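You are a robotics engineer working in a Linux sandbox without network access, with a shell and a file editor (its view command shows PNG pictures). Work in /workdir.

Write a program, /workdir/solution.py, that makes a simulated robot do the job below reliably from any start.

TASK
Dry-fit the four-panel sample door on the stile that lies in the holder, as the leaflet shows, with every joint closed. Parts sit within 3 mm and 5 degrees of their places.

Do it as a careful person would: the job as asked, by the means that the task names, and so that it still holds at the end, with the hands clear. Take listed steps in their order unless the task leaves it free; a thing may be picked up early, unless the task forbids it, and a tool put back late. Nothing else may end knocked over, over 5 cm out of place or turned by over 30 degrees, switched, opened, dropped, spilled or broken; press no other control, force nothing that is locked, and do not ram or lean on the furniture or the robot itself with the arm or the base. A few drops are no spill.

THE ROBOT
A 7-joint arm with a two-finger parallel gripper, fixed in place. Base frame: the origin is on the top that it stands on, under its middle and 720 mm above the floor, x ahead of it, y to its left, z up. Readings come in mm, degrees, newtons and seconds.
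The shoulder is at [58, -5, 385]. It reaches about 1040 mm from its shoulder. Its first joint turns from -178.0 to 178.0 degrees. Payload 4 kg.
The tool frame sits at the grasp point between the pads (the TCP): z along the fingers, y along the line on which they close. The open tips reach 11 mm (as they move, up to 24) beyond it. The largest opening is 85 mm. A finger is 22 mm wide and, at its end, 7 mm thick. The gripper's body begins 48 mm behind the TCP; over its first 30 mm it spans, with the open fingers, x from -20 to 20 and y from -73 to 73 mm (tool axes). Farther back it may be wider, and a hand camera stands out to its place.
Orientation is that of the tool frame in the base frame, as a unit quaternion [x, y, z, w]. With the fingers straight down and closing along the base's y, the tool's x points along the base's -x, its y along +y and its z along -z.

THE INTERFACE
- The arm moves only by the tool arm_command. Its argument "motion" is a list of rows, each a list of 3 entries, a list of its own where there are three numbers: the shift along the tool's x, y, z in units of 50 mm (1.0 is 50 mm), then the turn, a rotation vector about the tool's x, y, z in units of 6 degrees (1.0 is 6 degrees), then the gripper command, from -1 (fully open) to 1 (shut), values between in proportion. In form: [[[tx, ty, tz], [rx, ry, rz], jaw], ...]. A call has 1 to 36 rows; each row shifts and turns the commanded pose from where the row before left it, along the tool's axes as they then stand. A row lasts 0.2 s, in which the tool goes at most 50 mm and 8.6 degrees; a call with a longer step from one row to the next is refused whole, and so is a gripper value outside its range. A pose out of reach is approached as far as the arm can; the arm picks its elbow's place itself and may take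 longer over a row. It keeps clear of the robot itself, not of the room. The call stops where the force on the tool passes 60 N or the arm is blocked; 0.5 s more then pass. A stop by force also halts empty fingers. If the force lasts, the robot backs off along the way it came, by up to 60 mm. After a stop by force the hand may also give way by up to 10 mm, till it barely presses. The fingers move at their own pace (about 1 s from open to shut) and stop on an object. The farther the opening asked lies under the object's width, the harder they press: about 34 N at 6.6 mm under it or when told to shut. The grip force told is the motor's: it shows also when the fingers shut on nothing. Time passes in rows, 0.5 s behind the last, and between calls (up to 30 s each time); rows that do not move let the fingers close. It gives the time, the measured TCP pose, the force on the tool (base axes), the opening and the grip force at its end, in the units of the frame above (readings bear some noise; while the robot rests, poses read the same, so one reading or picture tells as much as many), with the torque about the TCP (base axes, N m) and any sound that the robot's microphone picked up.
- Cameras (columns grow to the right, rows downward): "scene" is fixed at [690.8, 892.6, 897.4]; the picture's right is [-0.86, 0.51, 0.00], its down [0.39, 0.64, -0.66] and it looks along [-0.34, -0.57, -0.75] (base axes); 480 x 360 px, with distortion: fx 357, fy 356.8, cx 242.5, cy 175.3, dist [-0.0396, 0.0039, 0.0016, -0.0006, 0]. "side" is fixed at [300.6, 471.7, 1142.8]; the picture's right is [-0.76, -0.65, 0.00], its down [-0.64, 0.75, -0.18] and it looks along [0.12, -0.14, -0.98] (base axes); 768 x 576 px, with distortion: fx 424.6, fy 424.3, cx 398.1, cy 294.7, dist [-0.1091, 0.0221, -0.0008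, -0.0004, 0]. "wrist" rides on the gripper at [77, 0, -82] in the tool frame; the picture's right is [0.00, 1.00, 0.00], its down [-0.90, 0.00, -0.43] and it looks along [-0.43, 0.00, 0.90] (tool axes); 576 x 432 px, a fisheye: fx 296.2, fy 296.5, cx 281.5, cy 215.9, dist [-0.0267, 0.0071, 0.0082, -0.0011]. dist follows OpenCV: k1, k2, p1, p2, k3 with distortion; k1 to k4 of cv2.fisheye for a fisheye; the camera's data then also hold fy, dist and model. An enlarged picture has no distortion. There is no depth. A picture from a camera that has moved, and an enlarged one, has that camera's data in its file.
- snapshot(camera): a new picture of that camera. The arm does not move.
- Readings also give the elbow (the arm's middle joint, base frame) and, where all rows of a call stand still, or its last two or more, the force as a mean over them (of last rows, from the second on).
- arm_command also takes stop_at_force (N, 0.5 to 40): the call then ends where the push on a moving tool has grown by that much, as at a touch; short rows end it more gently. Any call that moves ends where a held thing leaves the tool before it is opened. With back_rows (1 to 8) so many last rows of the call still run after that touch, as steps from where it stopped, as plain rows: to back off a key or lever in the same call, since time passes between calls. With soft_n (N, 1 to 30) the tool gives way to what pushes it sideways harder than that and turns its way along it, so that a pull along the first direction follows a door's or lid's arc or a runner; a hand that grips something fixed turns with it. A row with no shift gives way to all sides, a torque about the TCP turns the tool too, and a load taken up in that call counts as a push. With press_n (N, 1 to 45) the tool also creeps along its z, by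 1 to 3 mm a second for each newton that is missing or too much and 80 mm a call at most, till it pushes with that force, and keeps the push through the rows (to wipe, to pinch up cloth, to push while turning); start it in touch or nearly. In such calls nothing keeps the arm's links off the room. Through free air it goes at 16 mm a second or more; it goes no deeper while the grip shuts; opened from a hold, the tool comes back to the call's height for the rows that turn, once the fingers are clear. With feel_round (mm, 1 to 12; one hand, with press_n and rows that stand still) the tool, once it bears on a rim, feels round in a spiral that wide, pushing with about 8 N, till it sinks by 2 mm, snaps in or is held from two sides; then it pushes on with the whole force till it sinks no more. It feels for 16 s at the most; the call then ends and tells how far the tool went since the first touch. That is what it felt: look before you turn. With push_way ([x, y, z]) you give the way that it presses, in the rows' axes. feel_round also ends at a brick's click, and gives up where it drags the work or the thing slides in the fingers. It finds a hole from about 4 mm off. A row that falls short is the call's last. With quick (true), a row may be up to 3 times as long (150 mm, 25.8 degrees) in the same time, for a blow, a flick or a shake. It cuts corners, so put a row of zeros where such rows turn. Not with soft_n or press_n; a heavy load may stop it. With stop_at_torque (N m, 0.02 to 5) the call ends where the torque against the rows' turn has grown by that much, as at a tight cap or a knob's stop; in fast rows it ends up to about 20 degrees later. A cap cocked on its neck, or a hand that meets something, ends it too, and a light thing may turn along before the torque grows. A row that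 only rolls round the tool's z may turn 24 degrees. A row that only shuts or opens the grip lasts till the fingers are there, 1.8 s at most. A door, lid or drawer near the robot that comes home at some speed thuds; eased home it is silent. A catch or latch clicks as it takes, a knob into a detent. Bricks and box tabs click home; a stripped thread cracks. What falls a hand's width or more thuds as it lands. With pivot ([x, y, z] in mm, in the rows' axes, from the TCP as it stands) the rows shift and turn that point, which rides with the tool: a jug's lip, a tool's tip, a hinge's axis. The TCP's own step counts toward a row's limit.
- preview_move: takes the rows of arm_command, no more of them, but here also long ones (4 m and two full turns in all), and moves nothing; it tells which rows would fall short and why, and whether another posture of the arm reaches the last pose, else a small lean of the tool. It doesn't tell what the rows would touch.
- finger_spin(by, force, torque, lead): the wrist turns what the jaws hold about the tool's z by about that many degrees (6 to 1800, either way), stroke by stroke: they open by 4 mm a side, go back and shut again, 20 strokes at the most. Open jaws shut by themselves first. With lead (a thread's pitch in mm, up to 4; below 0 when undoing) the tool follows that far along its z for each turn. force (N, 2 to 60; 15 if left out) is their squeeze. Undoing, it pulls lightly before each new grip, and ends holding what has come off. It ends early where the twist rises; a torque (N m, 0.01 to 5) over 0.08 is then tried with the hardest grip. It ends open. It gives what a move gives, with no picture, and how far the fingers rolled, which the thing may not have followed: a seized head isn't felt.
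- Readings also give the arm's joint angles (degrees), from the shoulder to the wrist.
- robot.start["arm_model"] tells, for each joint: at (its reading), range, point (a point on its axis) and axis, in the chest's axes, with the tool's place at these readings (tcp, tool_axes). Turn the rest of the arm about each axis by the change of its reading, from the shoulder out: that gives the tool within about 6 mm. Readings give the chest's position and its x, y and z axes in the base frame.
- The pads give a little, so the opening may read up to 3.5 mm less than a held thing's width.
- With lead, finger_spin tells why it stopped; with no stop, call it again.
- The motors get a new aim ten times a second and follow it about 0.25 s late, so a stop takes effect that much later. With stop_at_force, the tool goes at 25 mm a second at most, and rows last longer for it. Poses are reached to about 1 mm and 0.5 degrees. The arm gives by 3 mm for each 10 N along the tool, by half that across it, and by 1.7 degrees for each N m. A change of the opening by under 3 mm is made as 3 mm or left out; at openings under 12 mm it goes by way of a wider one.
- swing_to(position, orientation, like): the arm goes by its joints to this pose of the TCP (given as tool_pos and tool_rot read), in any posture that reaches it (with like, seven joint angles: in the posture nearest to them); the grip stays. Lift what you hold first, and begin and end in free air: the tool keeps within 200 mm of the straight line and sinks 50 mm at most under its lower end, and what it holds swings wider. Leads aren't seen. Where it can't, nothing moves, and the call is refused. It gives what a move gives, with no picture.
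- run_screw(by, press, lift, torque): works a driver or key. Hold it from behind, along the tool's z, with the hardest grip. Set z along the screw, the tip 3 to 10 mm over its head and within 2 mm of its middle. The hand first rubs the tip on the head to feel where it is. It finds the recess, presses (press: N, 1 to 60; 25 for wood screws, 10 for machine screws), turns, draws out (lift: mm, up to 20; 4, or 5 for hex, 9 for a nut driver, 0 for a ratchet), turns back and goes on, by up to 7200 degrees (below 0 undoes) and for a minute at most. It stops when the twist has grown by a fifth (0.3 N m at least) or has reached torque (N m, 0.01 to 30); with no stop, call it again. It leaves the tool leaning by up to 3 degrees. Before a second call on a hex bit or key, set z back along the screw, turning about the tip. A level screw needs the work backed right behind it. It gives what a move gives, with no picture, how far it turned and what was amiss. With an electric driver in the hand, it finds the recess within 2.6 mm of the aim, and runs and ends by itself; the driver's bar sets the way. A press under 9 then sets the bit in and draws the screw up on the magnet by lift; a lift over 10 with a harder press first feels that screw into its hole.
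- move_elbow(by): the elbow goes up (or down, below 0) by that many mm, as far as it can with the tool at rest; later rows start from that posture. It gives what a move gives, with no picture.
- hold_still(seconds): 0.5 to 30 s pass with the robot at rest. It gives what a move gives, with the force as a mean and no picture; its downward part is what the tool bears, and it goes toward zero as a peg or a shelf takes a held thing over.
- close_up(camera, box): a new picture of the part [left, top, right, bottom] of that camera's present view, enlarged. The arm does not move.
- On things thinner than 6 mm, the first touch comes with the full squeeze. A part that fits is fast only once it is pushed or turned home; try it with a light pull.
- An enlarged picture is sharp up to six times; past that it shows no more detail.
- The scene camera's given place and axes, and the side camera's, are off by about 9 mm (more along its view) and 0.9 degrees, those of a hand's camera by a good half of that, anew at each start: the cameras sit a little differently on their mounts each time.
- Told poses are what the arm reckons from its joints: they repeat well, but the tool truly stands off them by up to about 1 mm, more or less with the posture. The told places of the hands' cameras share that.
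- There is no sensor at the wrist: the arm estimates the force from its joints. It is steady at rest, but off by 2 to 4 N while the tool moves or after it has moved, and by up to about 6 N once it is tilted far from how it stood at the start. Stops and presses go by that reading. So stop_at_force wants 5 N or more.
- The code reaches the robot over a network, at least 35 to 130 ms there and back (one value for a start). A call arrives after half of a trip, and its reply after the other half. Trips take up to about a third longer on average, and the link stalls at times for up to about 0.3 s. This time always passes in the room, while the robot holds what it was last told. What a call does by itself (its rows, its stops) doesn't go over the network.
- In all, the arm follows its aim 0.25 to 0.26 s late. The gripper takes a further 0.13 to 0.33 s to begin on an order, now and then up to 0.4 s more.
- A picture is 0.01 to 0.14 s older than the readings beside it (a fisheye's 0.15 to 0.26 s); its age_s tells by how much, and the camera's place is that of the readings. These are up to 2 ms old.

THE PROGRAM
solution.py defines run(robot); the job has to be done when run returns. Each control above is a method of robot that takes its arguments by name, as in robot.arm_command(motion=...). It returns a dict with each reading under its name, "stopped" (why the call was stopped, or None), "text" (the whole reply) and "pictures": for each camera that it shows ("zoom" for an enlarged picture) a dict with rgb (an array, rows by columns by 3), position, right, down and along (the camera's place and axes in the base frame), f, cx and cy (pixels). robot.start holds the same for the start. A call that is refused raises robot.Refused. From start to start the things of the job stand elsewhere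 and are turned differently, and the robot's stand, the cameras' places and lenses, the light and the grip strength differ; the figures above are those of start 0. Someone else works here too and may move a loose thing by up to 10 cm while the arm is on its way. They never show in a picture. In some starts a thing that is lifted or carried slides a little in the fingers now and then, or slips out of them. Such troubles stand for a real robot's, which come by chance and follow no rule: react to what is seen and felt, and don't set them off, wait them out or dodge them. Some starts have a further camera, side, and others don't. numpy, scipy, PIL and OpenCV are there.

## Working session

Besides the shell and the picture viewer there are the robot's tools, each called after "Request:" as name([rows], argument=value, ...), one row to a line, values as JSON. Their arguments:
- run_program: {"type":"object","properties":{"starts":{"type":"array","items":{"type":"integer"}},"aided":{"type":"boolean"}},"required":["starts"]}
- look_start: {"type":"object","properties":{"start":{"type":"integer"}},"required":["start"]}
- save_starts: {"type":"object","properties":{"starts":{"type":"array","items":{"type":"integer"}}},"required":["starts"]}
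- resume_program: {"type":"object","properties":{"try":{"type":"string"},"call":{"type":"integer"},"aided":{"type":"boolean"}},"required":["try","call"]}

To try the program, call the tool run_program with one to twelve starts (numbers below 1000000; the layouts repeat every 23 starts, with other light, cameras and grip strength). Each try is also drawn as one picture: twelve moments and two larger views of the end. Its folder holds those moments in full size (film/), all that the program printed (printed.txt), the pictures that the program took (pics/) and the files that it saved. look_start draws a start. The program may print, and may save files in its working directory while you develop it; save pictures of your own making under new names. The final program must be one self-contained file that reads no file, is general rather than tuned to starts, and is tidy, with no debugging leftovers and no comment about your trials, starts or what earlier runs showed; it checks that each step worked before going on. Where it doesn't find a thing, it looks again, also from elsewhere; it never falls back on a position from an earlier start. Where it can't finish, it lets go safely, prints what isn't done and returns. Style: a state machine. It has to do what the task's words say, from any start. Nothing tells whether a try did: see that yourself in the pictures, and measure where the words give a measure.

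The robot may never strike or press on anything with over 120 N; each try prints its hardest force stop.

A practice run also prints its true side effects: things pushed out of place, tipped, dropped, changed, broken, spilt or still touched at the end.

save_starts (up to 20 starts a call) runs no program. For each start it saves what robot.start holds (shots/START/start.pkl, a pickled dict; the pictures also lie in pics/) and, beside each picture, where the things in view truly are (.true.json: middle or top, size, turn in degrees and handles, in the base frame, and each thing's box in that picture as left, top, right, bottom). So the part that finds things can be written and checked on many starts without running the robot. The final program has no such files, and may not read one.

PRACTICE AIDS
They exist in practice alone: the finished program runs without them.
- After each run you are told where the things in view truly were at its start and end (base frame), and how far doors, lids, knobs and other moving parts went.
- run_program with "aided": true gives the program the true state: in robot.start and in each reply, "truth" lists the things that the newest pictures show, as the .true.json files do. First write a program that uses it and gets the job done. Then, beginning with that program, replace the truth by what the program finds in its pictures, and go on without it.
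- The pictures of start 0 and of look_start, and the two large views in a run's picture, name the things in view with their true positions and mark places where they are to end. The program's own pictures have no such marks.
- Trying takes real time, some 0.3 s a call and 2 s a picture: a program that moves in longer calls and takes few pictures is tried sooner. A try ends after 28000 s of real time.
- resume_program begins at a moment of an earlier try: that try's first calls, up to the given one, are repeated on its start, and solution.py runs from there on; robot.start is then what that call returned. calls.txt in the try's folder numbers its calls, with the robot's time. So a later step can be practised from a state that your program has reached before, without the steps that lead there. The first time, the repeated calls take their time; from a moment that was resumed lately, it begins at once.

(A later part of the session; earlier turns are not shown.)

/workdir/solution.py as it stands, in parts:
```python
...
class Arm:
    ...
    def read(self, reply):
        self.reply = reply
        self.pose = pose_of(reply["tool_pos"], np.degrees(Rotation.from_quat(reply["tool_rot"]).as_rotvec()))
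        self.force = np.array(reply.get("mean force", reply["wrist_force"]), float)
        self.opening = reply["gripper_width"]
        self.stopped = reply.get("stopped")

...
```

```bash
cd /workdir && ls runs | tail -12 && grep -B1 "^NEG " runs/054*/log.txt | head -80
```

```text
047_start116
048_start116
049_start116
050_start116
051_start125
052_start0
053_start0
054_start11
054_start116
054_start120
054_start125
054_start22
runs/054_start11/log.txt-== APPROACH narrow rail (step 2) 101.9 [64.8, 47.1, -14.6, 37.6, 11.5, 84.2, -4.4]
runs/054_start11/log.txt:NEG begin narrow rail (step 2)
--
runs/054_start11/log.txt-in door 0.24
runs/054_start11/log.txt:NEG narrow rail (step 2) False
--
runs/054_start11/log.txt-== APPROACH lock rail (step 2) 201.8 [51.1, 40.2, -1.5, 67.6, -14.6, 84.7, 131.1]
runs/054_start11/log.txt:NEG begin lock rail (step 2)
--
runs/054_start11/log.txt-in door 0.2
runs/054_start11/log.txt:NEG lock rail (step 2) False
--
runs/054_start11/log.txt-== APPROACH wide rail (step 2) 276.0 [35.8, 23.0, 0.2, 97.9, -11.9, 75.7, 149.0]
runs/054_start11/log.txt:NEG begin wide rail (step 2)
--
runs/054_start11/log.txt-in door 0.25
runs/054_start11/log.txt:NEG wide rail (step 2) False
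--
runs/054_start11/log.txt-== APPROACH short panel (step 3) 347.6 [11.5, 3.5, -9.1, 120.6, -3.5, 65.2, 161.2]
runs/054_start11/log.txt:NEG begin short panel (step 3)
--
runs/054_start11/log.txt-in door 0.4
runs/054_start11/log.txt:NEG short panel (step 3) False
--
runs/054_start11/log.txt-== APPROACH long panel (step 3) 449.0 [24.3, 22.3, -3.4, 108.8, -8.6, 66.9, 157.4]
runs/054_start11/log.txt:NEG begin long panel (step 3)
--
runs/054_start11/log.txt-in door 0.39
runs/054_start11/log.txt:NEG long panel (step 3) False
--
runs/054_start11/log.txt-== APPROACH short muntin (step 4) 560.4 [45.0, 33.8, 0.0, 88.2, -14.7, 72.9, 141.6]
runs/054_start11/log.txt:NEG begin short muntin (step 4)
--
runs/054_start11/log.txt-in door 0.46
runs/054_start11/log.txt:NEG short muntin (step 4) False
--
runs/054_start11/log.txt-== APPROACH long muntin (step 4) 664.3 [23.4, 19.0, -4.4, 104.7, -8.1, 74.5, 155.4]
runs/054_start11/log.txt:NEG begin long muntin (step 4)
--
runs/054_start11/log.txt-in door 0.48
runs/054_start11/log.txt:NEG long muntin (step 4) False
--
runs/054_start11/log.txt-== APPROACH short panel (step 5) 753.2 [44.1, 30.9, -1.2, 84.7, -14.0, 78.9, 139.8]
runs/054_start11/log.txt:NEG begin short panel (step 5)
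--
runs/054_start11/log.txt-in door 0.51
runs/054_start11/log.txt:NEG short panel (step 5) False
--
runs/054_start11/log.txt-== APPROACH long panel (step 5) 843.4 [23.4, 15.6, -4.5, 100.3, -8.0, 81.8, 154.9]
runs/054_start11/log.txt:NEG begin long panel (step 5)
--
runs/054_start11/log.txt-in door 0.42
runs/054_start11/log.txt:NEG long panel (step 5) False
--
runs/054_start11/log.txt-== APPROACH top stile (step 6) 939.3 [44.7, 29.0, -0.5, 79.7, -13.9, 86.0, 138.0]
runs/054_start11/log.txt:NEG begin top stile (step 6)
--
runs/054_start11/log.txt-in door 0.47
runs/054_start11/log.txt:NEG top stile (step 6) False
--
runs/054_start116/log.txt-== APPROACH narrow rail (step 2) 98.0 [66.5, 46.2, -9.2, 38.8, 7.2, 83.3, -2.6]
runs/054_start116/log.txt:NEG begin narrow rail (step 2)
--
runs/054_start116/log.txt-in door 0.18
runs/054_start116/log.txt:NEG narrow rail (step 2) False
--
runs/054_start116/log.txt-== APPROACH lock rail (step 2) 193.0 [51.1, 40.4, -1.4, 67.2, -14.8, 85.1, 130.4]
runs/054_start116/log.txt:NEG begin lock rail (step 2)
--
runs/054_start116/log.txt-in door 0.18
runs/054_start116/log.txt:NEG lock rail (step 2) False
--
runs/054_start116/log.txt-== APPROACH wide rail (step 2) 261.7 [35.8, 23.0, 0.1, 98.0, -12.0, 75.6, 149.3]
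runs/054_start116/log.txt:NEG begin wide rail (step 2)
--
runs/054_start116/log.txt-in door 0.24
runs/054_start116/log.txt:NEG wide rail (step 2) False
--
runs/054_start116/log.txt-== APPROACH short panel (step 3) 330.4 [10.1, 3.9, -11.0, 120.3, -3.0, 65.5, 160.2]
runs/054_start116/log.txt:NEG begin short panel (step 3)
```

```bash
cd /workdir && grep "in door" runs/054*/log.txt | head -100; grep "^freed\|^elbow" runs/054*/log.txt | head -60; cat dev/x_neg.py
```

```text
runs/054_start11/log.txt:in door 0.24
runs/054_start11/log.txt:in door 0.92
runs/054_start11/log.txt:in door 0.2
runs/054_start11/log.txt:in door 0.96
runs/054_start11/log.txt:in door 0.25
runs/054_start11/log.txt:in door 0.91
runs/054_start11/log.txt:in door 0.4
runs/054_start11/log.txt:in door 0.92
runs/054_start11/log.txt:in door 0.39
runs/054_start11/log.txt:in door 0.94
runs/054_start11/log.txt:in door 0.46
runs/054_start11/log.txt:in door 0.98
runs/054_start11/log.txt:in door 0.48
runs/054_start11/log.txt:in door 0.99
runs/054_start11/log.txt:in door 0.51
runs/054_start11/log.txt:in door 0.91
runs/054_start11/log.txt:in door 0.42
runs/054_start11/log.txt:in door 0.95
runs/054_start11/log.txt:in door 0.47
runs/054_start11/log.txt:in door 0.91
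runs/054_start11/log.txt:in door 0.95
runs/054_start116/log.txt:in door 0.18
runs/054_start116/log.txt:in door 0.86
runs/054_start116/log.txt:in door 0.18
runs/054_start116/log.txt:in door 0.94
runs/054_start116/log.txt:in door 0.24
runs/054_start116/log.txt:in door 0.91
runs/054_start116/log.txt:in door 0.54
runs/054_start116/log.txt:in door 0.81
runs/054_start116/log.txt:in door 0.52
runs/054_start116/log.txt:in door 0.82
runs/054_start116/log.txt:in door 0.52
runs/054_start116/log.txt:in door 0.96
runs/054_start116/log.txt:in door 0.49
runs/054_start116/log.txt:in door 0.99
runs/054_start116/log.txt:in door 0.43
runs/054_start116/log.txt:in door 0.87
runs/054_start116/log.txt:in door 0.45
runs/054_start116/log.txt:in door 0.86
runs/054_start116/log.txt:in door 0.39
runs/054_start116/log.txt:in door 0.86
runs/054_start116/log.txt:in door 0.88
runs/054_start120/log.txt:in door 0.21
runs/054_start120/log.txt:in door 0.96
runs/054_start120/log.txt:in door 0.22
runs/054_start120/log.txt:in door 0.88
runs/054_start120/log.txt:in door 0.22
runs/054_start120/log.txt:in door 0.94
runs/054_start120/log.txt:in door 0.49
runs/054_start120/log.txt:in door 0.84
runs/054_start120/log.txt:in door 0.58
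runs/054_start120/log.txt:in door 0.78
runs/054_start120/log.txt:in door 0.5
runs/054_start120/log.txt:in door 0.97
runs/054_start120/log.txt:in door 0.52
runs/054_start120/log.txt:in door 0.98
runs/054_start120/log.txt:in door 0.51
runs/054_start120/log.txt:in door 0.91
runs/054_start120/log.txt:in door 0.52
runs/054_start120/log.txt:in door 0.8
runs/054_start120/log.txt:in door 0.43
runs/054_start120/log.txt:in door 0.86
runs/054_start120/log.txt:in door 0.83
runs/054_start125/log.txt:in door 0.22
runs/054_start125/log.txt:in door 0.94
runs/054_start125/log.txt:in door 0.18
runs/054_start125/log.txt:in door 0.97
runs/054_start125/log.txt:in door 0.22
runs/054_start125/log.txt:in door 0.89
runs/054_start125/log.txt:in door 0.4
runs/054_start125/log.txt:in door 0.88
runs/054_start125/log.txt:in door 0.56
runs/054_start125/log.txt:in door 0.84
runs/054_start125/log.txt:in door 0.51
runs/054_start125/log.txt:in door 0.98
runs/054_start125/log.txt:in door 0.49
runs/054_start125/log.txt:in door 0.99
runs/054_start125/log.txt:in door 0.38
runs/054_start125/log.txt:in door 0.87
runs/054_start125/log.txt:in door 0.43
runs/054_start125/log.txt:in door 0.93
runs/054_start125/log.txt:in door None
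runs/054_start125/log.txt:in door 0.91
runs/054_start125/log.txt:in door 0.89
runs/054_start22/log.txt:in door 0.29
runs/054_start22/log.txt:in door 0.86
runs/054_start22/log.txt:in door 0.29
runs/054_start22/log.txt:in door 0.89
runs/054_start22/log.txt:in door 0.3
runs/054_start22/log.txt:in door 0.93
runs/054_start22/log.txt:in door 0.53
runs/054_start22/log.txt:in door 0.86
runs/054_start22/log.txt:in door 0.51
runs/054_start22/log.txt:in door 0.78
runs/054_start22/log.txt:in door 0.42
runs/054_start22/log.txt:in door 0.98
runs/054_start22/log.txt:in door 0.54
runs/054_start22/log.txt:in door 0.99
runs/054_start22/log.txt:in door 0.55
runs/054_start22/log.txt:in door 0.91
runs/054_start11/log.txt:freed (90.0, 154.0, 775.0) [97.9, 230.1, 735.0] [81.9, 33.7, -6.6, 66.1, 3.7, 80.4, 92.1] None
runs/054_start11/log.txt:elbow 6.747989055797916 [78.4, 28.8, 25.6, 91.3, -14.0, 64.0, -47.9] None [ 0.32 -0.17  0.04 -0.28 -0.03 -0.21]
runs/054_start11/log.txt:elbow 19.75593829571426 [76.9, 32.3, 19.6, 88.2, -0.6, 79.0, -148.1] None [ 0.03 -0.41 -0.07  0.1   0.3  -0.09]
runs/054_start11/log.txt:freed (107.0, 175.8, 764.0) [141.0, 241.0, 719.9] [72.7, 36.9, 19.6, 65.0, -3.5, 92.9, -145.4] None
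runs/054_start11/log.txt:elbow 3.439954297429267 [72.7, 36.9, 19.6, 65.0, -3.5, 92.9, -145.4] None [ 0.13  0.85  0.14  0.15  0.23 -0.11]
runs/054_start11/log.txt:elbow 5.941773517278193 [44.6, 31.7, -18.4, 85.1, 10.8, 65.5, -61.6] None [-0.44 -0.39 -0.43 -0.07 -0.14  0.2 ]
runs/054_start11/log.txt:elbow 16.876474108199318 [52.3, 34.1, -17.4, 82.5, 10.4, 65.3, -35.4] None [-0.29 -0.5   0.05 -0.36  0.22  0.08]
runs/054_start11/log.txt:elbow 10.018370362954897 [45.9, 24.8, -21.5, 97.7, 9.7, 59.8, 19.2] None [-0.12 -0.28  0.6  -0.47  0.   -0.01]
runs/054_start116/log.txt:freed (81.0, 158.0, 774.0) [86.0, 233.9, 733.9] [85.0, 34.1, -6.1, 65.6, 3.4, 80.5, 89.5] None
runs/054_start116/log.txt:elbow 3.0023146029986947 [76.9, 32.4, 18.4, 84.2, -16.4, 64.1, -10.5] None [-0.65 -0.03  0.47 -0.07 -0.2  -0.06]
runs/054_start116/log.txt:elbow 9.95293313942068 [83.6, 20.9, 32.7, 105.6, -9.7, 62.5, -72.9] None [ 0.87 -0.17 -0.18  0.03  0.   -0.16]
runs/054_start116/log.txt:elbow 11.444794277283904 [79.7, 41.9, 18.4, 88.6, -29.8, 49.8, -1.5] None [-0.22  0.35 -0.3  -0.15  0.15  0.01]
runs/054_start116/log.txt:elbow 24.976136795003526 [80.2, 34.4, 20.1, 80.6, -7.8, 79.0, -87.0] None [-0.11 -0.17  0.06  0.01  0.4  -0.17]
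runs/054_start116/log.txt:elbow 20.931678854248503 [78.3, 36.1, 17.8, 85.8, 4.6, 85.3, -152.5] None [-0.02 -0.16 -0.27  0.24  0.07 -0.06]
runs/054_start116/log.txt:elbow 7.6867488988957575 [57.5, 38.7, -14.6, 73.4, 10.0, 69.0, -58.6] None [-0.18  0.03 -0.12  0.    0.28  0.2 ]
runs/054_start116/log.txt:elbow 11.465622867979505 [46.3, 24.2, -21.6, 98.5, 10.1, 59.1, 18.5] None [-0.12 -0.41  0.09 -0.2   0.15  0.03]
runs/054_start120/log.txt:elbow 1.9934213741363465 [33.8, 21.3, 19.0, 101.7, 0.9, 56.2, -77.4] None [ 0.08 -0.34  0.32 -0.16 -0.18  0.19]
runs/054_start120/log.txt:elbow 12.883946400305945 [26.3, 23.6, 21.2, 108.6, 10.4, 72.9, -145.2] None [ 0.09 -0.13  0.14 -0.31 -0.12 -0.2 ]
runs/054_start125/log.txt:freed (56.9, 162.9, 773.0) [48.9, 241.0, 729.9] [93.9, 35.0, -5.7, 60.9, 3.2, 84.1, 81.1] None
runs/054_start125/log.txt:elbow 5.373180288552135 [81.3, 27.5, 24.7, 93.4, -12.3, 62.5, -57.9] None [-0.27  0.15  0.55 -0.05 -0.22 -0.01]
runs/054_start125/log.txt:elbow 19.5365291962961 [79.3, 32.2, 23.1, 88.9, -1.9, 78.5, -146.8] None [-0.09 -0.22  0.01 -0.1   0.01 -0.18]
runs/054_start125/log.txt:elbow 9.491773082138252 [40.3, 24.3, -21.8, 97.7, 11.4, 63.8, -35.8] None [-0.39 -0.06  0.1   0.31  0.03  0.19]
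runs/054_start125/log.txt:elbow 6.557801407414672 [81.5, 24.7, 29.6, 99.6, -7.1, 67.6, -140.6] None [-0.48  0.6  -0.04  0.09  0.11  0.31]
runs/054_start125/log.txt:freed (88.7, 152.1, 775.9) [120.9, 218.8, 739.0] [76.0, 32.3, 28.7, 73.7, -9.3, 85.9, -138.6] None
runs/054_start125/log.txt:elbow 6.463105049182786 [74.3, 32.0, 25.8, 73.5, -7.9, 85.8, -139.8] None [ 0.28 -0.01  0.18 -0.15  0.05  0.36]
runs/054_start22/log.txt:elbow 4.365325963740929 [78.1, 22.9, 26.0, 101.3, -9.7, 58.4, -57.9] None [ 0.05  0.28  0.34 -0.2   0.03 -0.14]
runs/054_start22/log.txt:elbow 18.089471748175015 [78.8, 31.7, 21.4, 94.6, 5.2, 81.3, -149.7] None [-0.25  0.29  0.25 -0.06  0.01 -0.1 ]
runs/054_start22/log.txt:elbow 9.330749492167683 [28.5, 19.8, -28.7, 104.9, 13.6, 62.1, -31.9] None [-0.39 -0.13  0.39  0.18  0.26  0.02]
runs/054_start22/log.txt:elbow 3.2113195269488415 [40.2, 18.6, -21.6, 106.6, 7.7, 56.5, 25.5] None [-0.32  0.28  0.35 -0.11 -0.04 -0.19]

_ap=Job.approach
def _approach(self):
    p=self.part
    if self.count("neg")==1:
        keep=p.pose; note("NEG begin",p.name); r=self.find_in_door(); note("NEG",p.name,r is not None); p.pose=keep
    return _ap(self)
Job.approach=_approach
```

```bash
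cd /workdir && grep -h "^NEG.*True" runs/054*/log.txt; cp -r src dev/src_v11; python3 dev/final.py; cp solution.py dev/final_v3.py; wc solution.py; python3 -c "import ast;ast.parse(open('solution.py').read())"; grep -n "note(" solution.py | head
```

```text
2403 lines; long: []
  2403  14372 121918 solution.py
```

Request:
run_program(starts=[126,127,128,129,130,131,132,133,134,135,136,137])

```text
start 126: the program ran to its end; ended at 953 s after 515 calls; force stops 0; side effects: none; picture: runs/055_start126/film.png
truly, at the start (base frame, mm): door stile middle [372.0, 302.0, 20.0], turned 91.0 degrees; wide door rail middle [167.0, -107.0, 104.0], turned 103.0 degrees; lock rail middle [362.0, -60.0, 104.0], turned 103.0 degrees; narrow door rail middle [265.0, -83.0, 104.0], turned 103.0 degrees; short raised panel middle [410.0, 648.0, 47.0], turned 92.0 degrees; short raised panel middle [290.0, 644.0, 47.0], turned 92.0 degrees; short muntin middle [421.0, 382.0, 15.0], turned 91.0 degrees; long raised panel middle [350.0, 646.0, 47.0], turned 92.0 degrees; long raised panel middle [230.0, 642.0, 47.0], turned 92.0 degrees; long muntin middle [438.0, 186.0, 15.0], turned 87.0 degrees; door stile middle [265.0, 270.0, 32.0], turned 90.0 degrees
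truly, at the end (base frame, mm): door stile middle [265.0, 270.0, 212.0], turned 90.0 degrees; wide door rail middle [264.0, 100.0, 122.0], turned 90.0 degrees; lock rail middle [265.0, 255.0, 122.0], turned 90.0 degrees; narrow door rail middle [265.0, 450.0, 122.0], turned 90.0 degrees; short raised panel middle [265.0, 180.0, 79.0], turned -90.0 degrees; short raised panel middle [265.0, 180.0, 164.0], turned -90.0 degrees; short muntin middle [265.0, 180.0, 122.0], turned 90.0 degrees; long raised panel middle [265.0, 355.0, 164.0], turned -90.0 degrees; long raised panel middle [264.0, 355.0, 79.0], turned -90.0 degrees; long muntin middle [264.0, 355.0, 122.0], turned 90.0 degrees; door stile middle [265.0, 270.0, 32.0], turned 90.0 degrees
The door is fitted, with every joint closed.

start 127: the program ran to its end; ended at 930 s after 512 calls; force stops 0; side effects: none; picture: runs/055_start127/film.png
truly, at the start (base frame, mm): door stile middle [360.0, 143.0, 20.0], turned 87.0 degrees; wide door rail middle [152.0, -158.0, 104.0], turned 95.0 degrees; lock rail middle [351.0, -142.0, 104.0], turned 95.0 degrees; narrow door rail middle [252.0, -150.0, 104.0], turned 95.0 degrees; short raised panel middle [359.0, 631.0, 47.0], turned 107.0 degrees; short raised panel middle [244.0, 595.0, 47.0], turned 107.0 degrees; short muntin middle [434.0, 364.0, 15.0], turned 82.0 degrees; long raised panel middle [302.0, 613.0, 47.0], turned 107.0 degrees; long raised panel middle [187.0, 577.0, 47.0], turned 107.0 degrees; long muntin middle [441.0, 165.0, 15.0], turned 92.0 degrees; door stile middle [265.0, 220.0, 32.0], turned 90.0 degrees; leaflet middle [-49.0, 463.0, 133.0], turned 91.0 degrees; panel stand middle [273.0, 604.0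, 10.0], turned 107.0 degrees
truly, at the end (base frame, mm): door stile middle [266.0, 220.0, 212.0], turned 90.0 degrees; wide door rail middle [266.0, 50.0, 122.0], turned 90.0 degrees; lock rail middle [266.0, 205.0, 122.0], turned 90.0 degrees; narrow door rail middle [265.0, 400.0, 122.0], turned 90.0 degrees; short raised panel middle [265.0, 130.0, 79.0], turned -90.0 degrees; short raised panel middle [266.0, 130.0, 164.0], turned 90.0 degrees; short muntin middle [266.0, 130.0, 122.0], turned 90.0 degrees; long raised panel middle [266.0, 305.0, 164.0], turned 90.0 degrees; long raised panel middle [265.0, 306.0, 79.0], turned 90.0 degrees; long muntin middle [265.0, 306.0, 122.0], turned 90.0 degrees; door stile middle [265.0, 220.0, 32.0], turned 90.0 degrees
CARRY: the arm stopped short: stopped in row 6: the arm was blocked (arm near the robot's body); the commanded pose is now the measured one
The door is fitted, with every joint closed.

start 128: the program ran to its end; ended at 1005 s after 544 calls; force stops 0; side effects: none; picture: runs/055_start128/film.png
truly, at the start (base frame, mm): door stile middle [377.0, 279.0, 20.0], turned 91.0 degrees; wide door rail middle [210.0, -42.0, 104.0], turned 58.0 degrees; lock rail middle [380.0, -149.0, 104.0], turned 58.0 degrees; narrow door rail middle [295.0, -96.0, 104.0], turned 58.0 degrees; short raised panel middle [349.0, 687.0, 47.0], turned 120.0 degrees; short raised panel middle [245.0, 627.0, 47.0], turned 120.0 degrees; short muntin middle [441.0, 361.0, 15.0], turned 82.0 degrees; long raised panel middle [297.0, 657.0, 47.0], turned 120.0 degrees; long raised panel middle [194.0, 597.0, 47.0], turned 120.0 degrees; long muntin middle [434.0, 178.0, 15.0], turned 96.0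 degrees; door stile middle [265.0, 270.0, 32.0], turned 90.0 degrees
truly, at the end (base frame, mm): door stile middle [266.0, 270.0, 212.0], turned 90.0 degrees; wide door rail middle [265.0, 100.0, 122.0], turned 90.0 degrees; lock rail middle [265.0, 255.0, 122.0], turned 90.0 degrees; narrow door rail middle [266.0, 450.0, 122.0], turned 90.0 degrees; short raised panel middle [265.0, 180.0, 79.0], turned -90.0 degrees; short raised panel middle [265.0, 180.0, 164.0], turned -90.0 degrees; short muntin middle [265.0, 180.0, 122.0], turned 90.0 degrees; long raised panel middle [265.0, 355.0, 164.0], turned -90.0 degrees; long raised panel middle [265.0, 355.0, 79.0], turned -90.0 degrees; long muntin middle [265.0, 355.0, 122.0], turned 90.0 degrees; door stile middle [265.0, 270.0, 32.0], turned 90.0 degrees
The door is fitted, with every joint closed.

start 129: the program ran to its end; ended at 935 s after 512 calls; force stops 0; side effects: none; picture: runs/055_start129/film.png
truly, at the start (base frame, mm): door stile middle [358.0, 236.0, 20.0], turned 88.0 degrees; wide door rail middle [211.0, -116.0, 104.0], turned 107.0 degrees; lock rail middle [402.0, -56.0, 104.0], turned 107.0 degrees; narrow door rail middle [307.0, -86.0, 104.0], turned 107.0 degrees; short raised panel middle [330.0, 613.0, 47.0], turned 60.0 degrees; short raised panel middle [226.0, 673.0, 47.0], turned 60.0 degrees; short muntin middle [443.0, 441.0, 15.0], turned 89.0 degrees; long raised panel middle [278.0, 643.0, 47.0], turned 60.0 degrees; long raised panel middle [174.0, 703.0, 47.0], turned 60.0 degrees; long muntin middle [420.0, 173.0, 15.0], turned 92.0 degrees; door stile middle [265.0, 270.0, 32.0], turned 90.0 degrees; leaflet middle [-34.0, 570.0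, 133.0], turned 94.0 degrees; panel stand middle [252.0, 658.0, 10.0], turned 60.0 degrees
truly, at the end (base frame, mm): door stile middle [266.0, 270.0, 212.0], turned 90.0 degrees; wide door rail middle [266.0, 100.0, 122.0], turned 90.0 degrees; lock rail middle [266.0, 255.0, 122.0], turned 90.0 degrees; narrow door rail middle [266.0, 450.0, 122.0], turned 90.0 degrees; short raised panel middle [265.0, 179.0, 79.0], turned -90.0 degrees; short raised panel middle [266.0, 180.0, 164.0], turned -90.0 degrees; short muntin middle [265.0, 180.0, 122.0], turned 90.0 degrees; long raised panel middle [266.0, 355.0, 164.0], turned -90.0 degrees; long raised panel middle [266.0, 355.0, 79.0], turned -90.0 degrees; long muntin middle [266.0, 356.0, 122.0], turned 90.0 degrees; door stile middle [265.0, 270.0, 32.0], turned 90.0 degrees
The door is fitted, with every joint closed.

start 130: the program ran to its end; ended at 920 s after 543 calls; force stops 0; side effects: none; picture: runs/055_start130/film.png
truly, at the start (base frame, mm): door stile middle [354.0, 298.0, 20.0], turned 91.0 degrees; wide door rail middle [167.0, -73.0, 104.0], turned 83.0 degrees; lock rail middle [366.0, -96.0, 104.0], turned 83.0 degrees; narrow door rail middle [266.0, -84.0, 104.0], turned 83.0 degrees; short raised panel middle [392.0, 653.0, 47.0], turned 92.0 degrees; short raised panel middle [272.0, 649.0, 47.0], turned 92.0 degrees; short muntin middle [425.0, 358.0, 15.0], turned 81.0 degrees; long raised panel middle [332.0, 651.0, 47.0], turned 92.0 degrees; long raised panel middle [212.0, 647.0, 47.0], turned 92.0 degrees; long muntin middle [425.0, 194.0, 15.0], turned 98.0 degrees; door stile middle [265.0, 270.0, 32.0], turned 90.0 degrees
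truly, at the end (base frame, mm): door stile middle [265.0, 271.0, 212.0], turned 90.0 degrees; wide door rail middle [265.0, 101.0, 122.0], turned 90.0 degrees; lock rail middle [265.0, 256.0, 122.0], turned 90.0 degrees; narrow door rail middle [265.0, 451.0, 122.0], turned 90.0 degrees; short raised panel middle [265.0, 181.0, 79.0], turned -90.0 degrees; short raised panel middle [265.0, 181.0, 164.0], turned -90.0 degrees; short muntin middle [265.0, 181.0, 122.0], turned 90.0 degrees; long raised panel middle [265.0, 355.0, 79.0], turned -90.0 degrees; long raised panel middle [265.0, 356.0, 164.0], turned 90.0 degrees; long muntin middle [265.0, 355.0, 122.0], turned 90.0 degrees; door stile middle [265.0, 270.0, 32.0], turned 90.0 degrees
The door is fitted, with every joint closed.

start 131: the program ran to its end; ended at 898 s after 501 calls; force stops 0; side effects: none; picture: runs/055_start131/film.png
truly, at the start (base frame, mm): door stile middle [359.0, 266.0, 20.0], turned 93.0 degrees; wide door rail middle [184.0, -48.0, 104.0], turned 94.0 degrees; lock rail middle [384.0, -32.0, 104.0], turned 94.0 degrees; narrow door rail middle [284.0, -40.0, 104.0], turned 94.0 degrees; short raised panel middle [408.0, 574.0, 47.0], turned 69.0 degrees; short raised panel middle [296.0, 618.0, 47.0], turned 69.0 degrees; short muntin middle [437.0, 380.0, 15.0], turned 89.0 degrees; long raised panel middle [352.0, 596.0, 47.0], turned 69.0 degrees; long raised panel middle [240.0, 639.0, 47.0], turned 69.0 degrees; long muntin middle [429.0, 220.0, 15.0], turned 97.0 degrees; door stile middle [265.0, 270.0, 32.0], turned 90.0 degrees; panel stand middle [324.0, 607.0, 10.0], turned 69.0 degrees
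truly, at the end (base frame, mm): door stile middle [265.0, 271.0, 212.0], turned 90.0 degrees; wide door rail middle [265.0, 101.0, 122.0], turned 90.0 degrees; lock rail middle [265.0, 256.0, 122.0], turned 90.0 degrees; narrow door rail middle [265.0, 451.0, 122.0], turned 90.0 degrees; short raised panel middle [265.0, 181.0, 79.0], turned -90.0 degrees; short raised panel middle [265.0, 182.0, 164.0], turned -90.0 degrees; short muntin middle [265.0, 181.0, 122.0], turned 90.0 degrees; long raised panel middle [265.0, 356.0, 164.0], turned 90.0 degrees; long raised panel middle [265.0, 356.0, 79.0], turned -90.0 degrees; long muntin middle [265.0, 357.0, 122.0], turned 90.0 degrees; door stile middle [265.0, 271.0, 32.0], turned 90.0 degrees
The door is fitted, with every joint closed.

start 132: the program ran to its end; ended at 1434 s after 785 calls; force stops 0; side effects: none; picture: runs/055_start132/film.png
truly, at the start (base frame, mm): door stile middle [353.0, 302.0, 20.0], turned 90.0 degrees; wide door rail middle [168.0, -41.0, 104.0], turned 74.0 degrees; lock rail middle [360.0, -96.0, 104.0], turned 74.0 degrees; narrow door rail middle [264.0, -68.0, 104.0], turned 74.0 degrees; short raised panel middle [362.0, 678.0, 47.0], turned 116.0 degrees; short raised panel middle [254.0, 625.0, 47.0], turned 116.0 degrees; short muntin middle [424.0, 457.0, 15.0], turned 96.0 degrees; long raised panel middle [308.0, 651.0, 47.0], turned 116.0 degrees; long raised panel middle [200.0, 598.0, 47.0], turned 116.0 degrees; long muntin middle [418.0, 231.0, 15.0], turned 76.0 degrees; door stile middle [265.0, 270.0, 32.0], turned 90.0 degrees; leaflet middle [34.0, 518.0, 133.0], turned 92.0 degrees; panel stand middle [281.0, 638.0, 10.0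], turned 116.0 degrees
truly, at the end (base frame, mm): door stile middle [265.0, 270.0, 212.0], turned 90.0 degrees; wide door rail middle [265.0, 100.0, 122.0], turned 90.0 degrees; lock rail middle [265.0, 255.0, 122.0], turned 90.0 degrees; narrow door rail middle [265.0, 450.0, 122.0], turned 90.0 degrees; short raised panel middle [265.0, 180.0, 79.0], turned -90.0 degrees; short raised panel middle [265.0, 180.0, 164.0], turned -90.0 degrees; short muntin middle [265.0, 180.0, 122.0], turned 90.0 degrees; long raised panel middle [265.0, 356.0, 79.0], turned 90.0 degrees; long raised panel middle [265.0, 355.0, 164.0], turned 90.0 degrees; long muntin middle [265.0, 356.0, 122.0], turned 90.0 degrees; door stile middle [265.0, 270.0, 32.0], turned 90.0 degrees
CARRY: the arm stopped short: stopped in row 7: the held thing left the tool; the commanded pose is now the measured one
The door is fitted, with every joint closed.

start 133: the program ran to its end; ended at 1074 s after 575 calls; force stops 0; side effects: none; picture: runs/055_start133/film.png
truly, at the start (base frame, mm): door stile middle [362.0, 281.0, 20.0], turned 89.0 degrees; wide door rail middle [178.0, -59.0, 104.0], turned 68.0 degrees; lock rail middle [363.0, -135.0, 104.0], turned 68.0 degrees; narrow door rail middle [271.0, -97.0, 104.0], turned 68.0 degrees; short raised panel middle [327.0, 591.0, 47.0], turned 91.0 degrees; short raised panel middle [207.0, 588.0, 47.0], turned 91.0 degrees; short muntin middle [442.0, 438.0, 15.0], turned 93.0 degrees; long raised panel middle [267.0, 590.0, 47.0], turned 91.0 degrees; long raised panel middle [147.0, 587.0, 47.0], turned 91.0 degrees; long muntin middle [427.0, 236.0, 15.0], turned 92.0 degrees; door stile middle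 [265.0, 270.0, 32.0], turned 90.0 degrees; leaflet middle [-34.0, 470.0, 133.0], turned 94.0 degrees; panel stand middle [237.0, 589.0, 10.0], turned 91.0 degrees
truly, at the end (base frame, mm): door stile middle [265.0, 270.0, 212.0], turned 90.0 degrees; wide door rail middle [265.0, 100.0, 122.0], turned 90.0 degrees; lock rail middle [265.0, 255.0, 122.0], turned 90.0 degrees; narrow door rail middle [265.0, 450.0, 122.0], turned 90.0 degrees; short raised panel middle [265.0, 180.0, 164.0], turned -90.0 degrees; short raised panel middle [265.0, 181.0, 79.0], turned -90.0 degrees; short muntin middle [265.0, 180.0, 122.0], turned 90.0 degrees; long raised panel middle [265.0, 356.0, 79.0], turned -90.0 degrees; long raised panel middle [265.0, 355.0, 164.0], turned 90.0 degrees; long muntin middle [265.0, 356.0, 122.0], turned 90.0 degrees; door stile middle [265.0, 270.0, 32.0], turned 90.0 degrees
CARRY: the arm stopped short: stopped in row 8: the held thing left the tool; the commanded pose is now the measured one
The door is fitted, with every joint closed.

start 134: the program ran to its end; ended at 1048 s after 544 calls; force stops 0; side effects: none; picture: runs/055_start134/film.png
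truly, at the start (base frame, mm): door stile middle [375.0, 299.0, 20.0], turned 90.0 degrees; wide door rail middle [217.0, -71.0, 104.0], turned 74.0 degrees; lock rail middle [410.0, -125.0, 104.0], turned 74.0 degrees; narrow door rail middle [314.0, -98.0, 104.0], turned 74.0 degrees; short raised panel middle [336.0, 639.0, 47.0], turned 91.0 degrees; short raised panel middle [216.0, 638.0, 47.0], turned 91.0 degrees; short muntin middle [426.0, 405.0, 15.0], turned 82.0 degrees; long raised panel middle [276.0, 639.0, 47.0], turned 91.0 degrees; long raised panel middle [156.0, 637.0, 47.0], turned 91.0 degrees; long muntin middle [428.0, 193.0, 15.0], turned 82.0 degrees; door stile middle [265.0, 270.0, 32.0], turned 90.0 degrees
truly, at the end (base frame, mm): door stile middle [266.0, 271.0, 212.0], turned 90.0 degrees; wide door rail middle [265.0, 100.0, 122.0], turned 90.0 degrees; lock rail middle [265.0, 256.0, 122.0], turned 90.0 degrees; narrow door rail middle [265.0, 450.0, 122.0], turned 90.0 degrees; short raised panel middle [265.0, 180.0, 164.0], turned -90.0 degrees; short raised panel middle [265.0, 181.0, 79.0], turned -90.0 degrees; short muntin middle [265.0, 180.0, 122.0], turned 90.0 degrees; long raised panel middle [265.0, 355.0, 164.0], turned 90.0 degrees; long raised panel middle [265.0, 355.0, 79.0], turned -90.0 degrees; long muntin middle [265.0, 355.0, 122.0], turned 90.0 degrees; door stile middle [265.0, 270.0, 32.0], turned 90.0 degrees
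GRASP: the grip missed
The door is fitted, with every joint closed.

start 135: the program ran to its end; ended at 943 s after 520 calls; force stops 0; side effects: none; picture: runs/055_start135/film.png
truly, at the start (base frame, mm): door stile middle [361.0, 327.0, 20.0], turned 92.0 degrees; wide door rail middle [185.0, -27.0, 104.0], turned 85.0 degrees; lock rail middle [384.0, -43.0, 104.0], turned 85.0 degrees; narrow door rail middle [284.0, -35.0, 104.0], turned 85.0 degrees; short raised panel middle [336.0, 627.0, 47.0], turned 78.0 degrees; short raised panel middle [219.0, 652.0, 47.0], turned 78.0 degrees; short muntin middle [431.0, 437.0, 15.0], turned 79.0 degrees; long raised panel middle [277.0, 640.0, 47.0], turned 78.0 degrees; long raised panel middle [160.0, 665.0, 47.0], turned 78.0 degrees; long muntin middle [425.0, 185.0, 15.0], turned 96.0 degrees; door stile middle [265.0, 270.0, 32.0], turned 90.0 degrees
truly, at the end (base frame, mm): door stile middle [266.0, 271.0, 212.0], turned 90.0 degrees; wide door rail middle [265.0, 100.0, 122.0], turned 90.0 degrees; lock rail middle [265.0, 255.0, 122.0], turned 90.0 degrees; narrow door rail middle [266.0, 450.0, 122.0], turned 90.0 degrees; short raised panel middle [266.0, 181.0, 164.0], turned -90.0 degrees; short raised panel middle [265.0, 180.0, 79.0], turned -90.0 degrees; short muntin middle [265.0, 180.0, 122.0], turned 90.0 degrees; long raised panel middle [266.0, 355.0, 164.0], turned 90.0 degrees; long raised panel middle [265.0, 355.0, 79.0], turned -90.0 degrees; long muntin middle [265.0, 355.0, 122.0], turned -90.0 degrees; door stile middle [265.0, 270.0, 32.0], turned 90.0 degrees
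The door is fitted, with every joint closed.

start 136: the program ran to its end; ended at 922 s after 512 calls; force stops 0; side effects: none; picture: runs/055_start136/film.png
truly, at the start (base frame, mm): door stile middle [357.0, 252.0, 20.0], turned 90.0 degrees; wide door rail middle [206.0, -33.0, 104.0], turned 87.0 degrees; lock rail middle [406.0, -44.0, 104.0], turned 87.0 degrees; narrow door rail middle [306.0, -38.0, 104.0], turned 87.0 degrees; short raised panel middle [335.0, 621.0, 47.0], turned 62.0 degrees; short raised panel middle [229.0, 678.0, 47.0], turned 62.0 degrees; short muntin middle [409.0, 321.0, 15.0], turned 86.0 degrees; long raised panel middle [282.0, 650.0, 47.0], turned 62.0 degrees; long raised panel middle [176.0, 707.0, 47.0], turned 62.0 degrees; long muntin middle [415.0, 137.0, 15.0], turned 96.0 degrees; door stile middle [265.0, 270.0, 32.0], turned 90.0 degrees
truly, at the end (base frame, mm): door stile middle [265.0, 271.0, 212.0], turned 90.0 degrees; wide door rail middle [265.0, 100.0, 122.0], turned 90.0 degrees; lock rail middle [265.0, 256.0, 122.0], turned 90.0 degrees; narrow door rail middle [265.0, 451.0, 122.0], turned 90.0 degrees; short raised panel middle [265.0, 181.0, 164.0], turned -90.0 degrees; short raised panel middle [265.0, 181.0, 79.0], turned -90.0 degrees; short muntin middle [265.0, 180.0, 122.0], turned 90.0 degrees; long raised panel middle [265.0, 356.0, 164.0], turned -90.0 degrees; long raised panel middle [265.0, 356.0, 79.0], turned -90.0 degrees; long muntin middle [265.0, 356.0, 122.0], turned 90.0 degrees; door stile middle [265.0, 271.0, 32.0], turned 90.0 degrees
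The door is fitted, with every joint closed.

start 137: the program ran to its end; ended at 950 s after 513 calls; force stops 0; side effects: none; picture: runs/055_start137/film.png
truly, at the start (base frame, mm): door stile middle [360.0, 216.0, 20.0], turned 88.0 degrees; wide door rail middle [170.0, -187.0, 104.0], turned 117.0 degrees; lock rail middle [349.0, -97.0, 104.0], turned 117.0 degrees; narrow door rail middle [259.0, -142.0, 104.0], turned 117.0 degrees; short raised panel middle [408.0, 574.0, 47.0], turned 77.0 degrees; short raised panel middle [291.0, 602.0, 47.0], turned 77.0 degrees; short muntin middle [433.0, 307.0, 15.0], turned 100.0 degrees; long raised panel middle [350.0, 588.0, 47.0], turned 77.0 degrees; long raised panel middle [233.0, 616.0, 47.0], turned 77.0 degrees; long muntin middle [434.0, 76.0, 15.0], turned 86.0 degrees; door stile middle [265.0, 220.0, 32.0], turned 90.0 degrees
truly, at the end (base frame, mm): door stile middle [265.0, 220.0, 212.0], turned 90.0 degrees; wide door rail middle [265.0, 50.0, 122.0], turned 90.0 degrees; lock rail middle [264.0, 205.0, 122.0], turned 90.0 degrees; narrow door rail middle [264.0, 400.0, 122.0], turned 90.0 degrees; short raised panel middle [265.0, 130.0, 164.0], turned -90.0 degrees; short raised panel middle [265.0, 130.0, 79.0], turned -90.0 degrees; short muntin middle [265.0, 129.0, 122.0], turned 90.0 degrees; long raised panel middle [264.0, 305.0, 164.0], turned 90.0 degrees; long raised panel middle [265.0, 305.0, 79.0], turned -90.0 degrees; long muntin middle [265.0, 305.0, 122.0], turned 90.0 degrees; door stile middle [265.0, 220.0, 32.0], turned 90.0 degrees
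The door is fitted, with every joint closed.
```

```bash
cd /workdir && grep -n -i "block" runs/055_start127/calls.txt | cut -c1-400; ls runs/055_start127; head -c 1500 runs/055_start127/calls.txt
```

```text
calls.txt
film
film.png
pics
printed.txt
solution.py
1 0.1 s snapshot
2 3.2 s arm_command
3 7.7 s arm_command
4 19.6 s swing_to
5 21.0 s arm_command
6 21.1 s snapshot
7 22.1 s arm_command
8 29.4 s swing_to
9 30.8 s arm_command
10 30.9 s snapshot
11 33.2 s arm_command
12 38.6 s swing_to
13 40.8 s arm_command
14 40.9 s close_up
15 42.6 s arm_command
16 48.0 s swing_to
17 49.4 s arm_command
18 49.5 s close_up
19 50.6 s arm_command
20 55.8 s swing_to
21 57.4 s arm_command
22 57.5 s close_up
23 60.4 s arm_command
24 60.6 s close_up
25 61.8 s arm_command
26 65.5 s swing_to
27 67.0 s arm_command
28 67.1 s close_up
29 70.5 s arm_command
30 70.7 s close_up
31 75.8 s arm_command
32 75.9 s snapshot
33 77.0 s arm_command
34 79.2 s swing_to
35 80.6 s arm_command
36 80.7 s snapshot
37 81.8 s arm_command
38 88.8 s swing_to
39 90.3 s arm_command
40 90.4 s snapshot
41 92.7 s arm_command
42 92.8 s snapshot
43 95.2 s arm_command
44 95.3 s snapshot
45 105.2 s snapshot
46 105.8 s close_up
47 105.9 s close_up
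48 106.1 s close_up
49 106.2 s close_up
50 109.4 s arm_command
51 114.1 s swing_to
52 115.9 s arm_command
53 116.0 s close_up
54 117.2 s arm_command
55 118.8 s arm_command
56 119.0 s close_up
57 122.3 s arm_command
58 124.5 s arm_command
59 124.7 s close_up
60 127.1 s arm_command
61 133.0 s arm_command
62 133.1 s close_up
63 133.3 s close_up
64 133.5 s close_up
65 133.8 s close_up
66 134.0 s close_up
67 135.6 s arm_command
68 137.0 s arm_command
69 138.2 s arm_command
70 139.4 s arm_command
71 140.7 s arm_command
72 141.9 s arm_command
73 143.1
```

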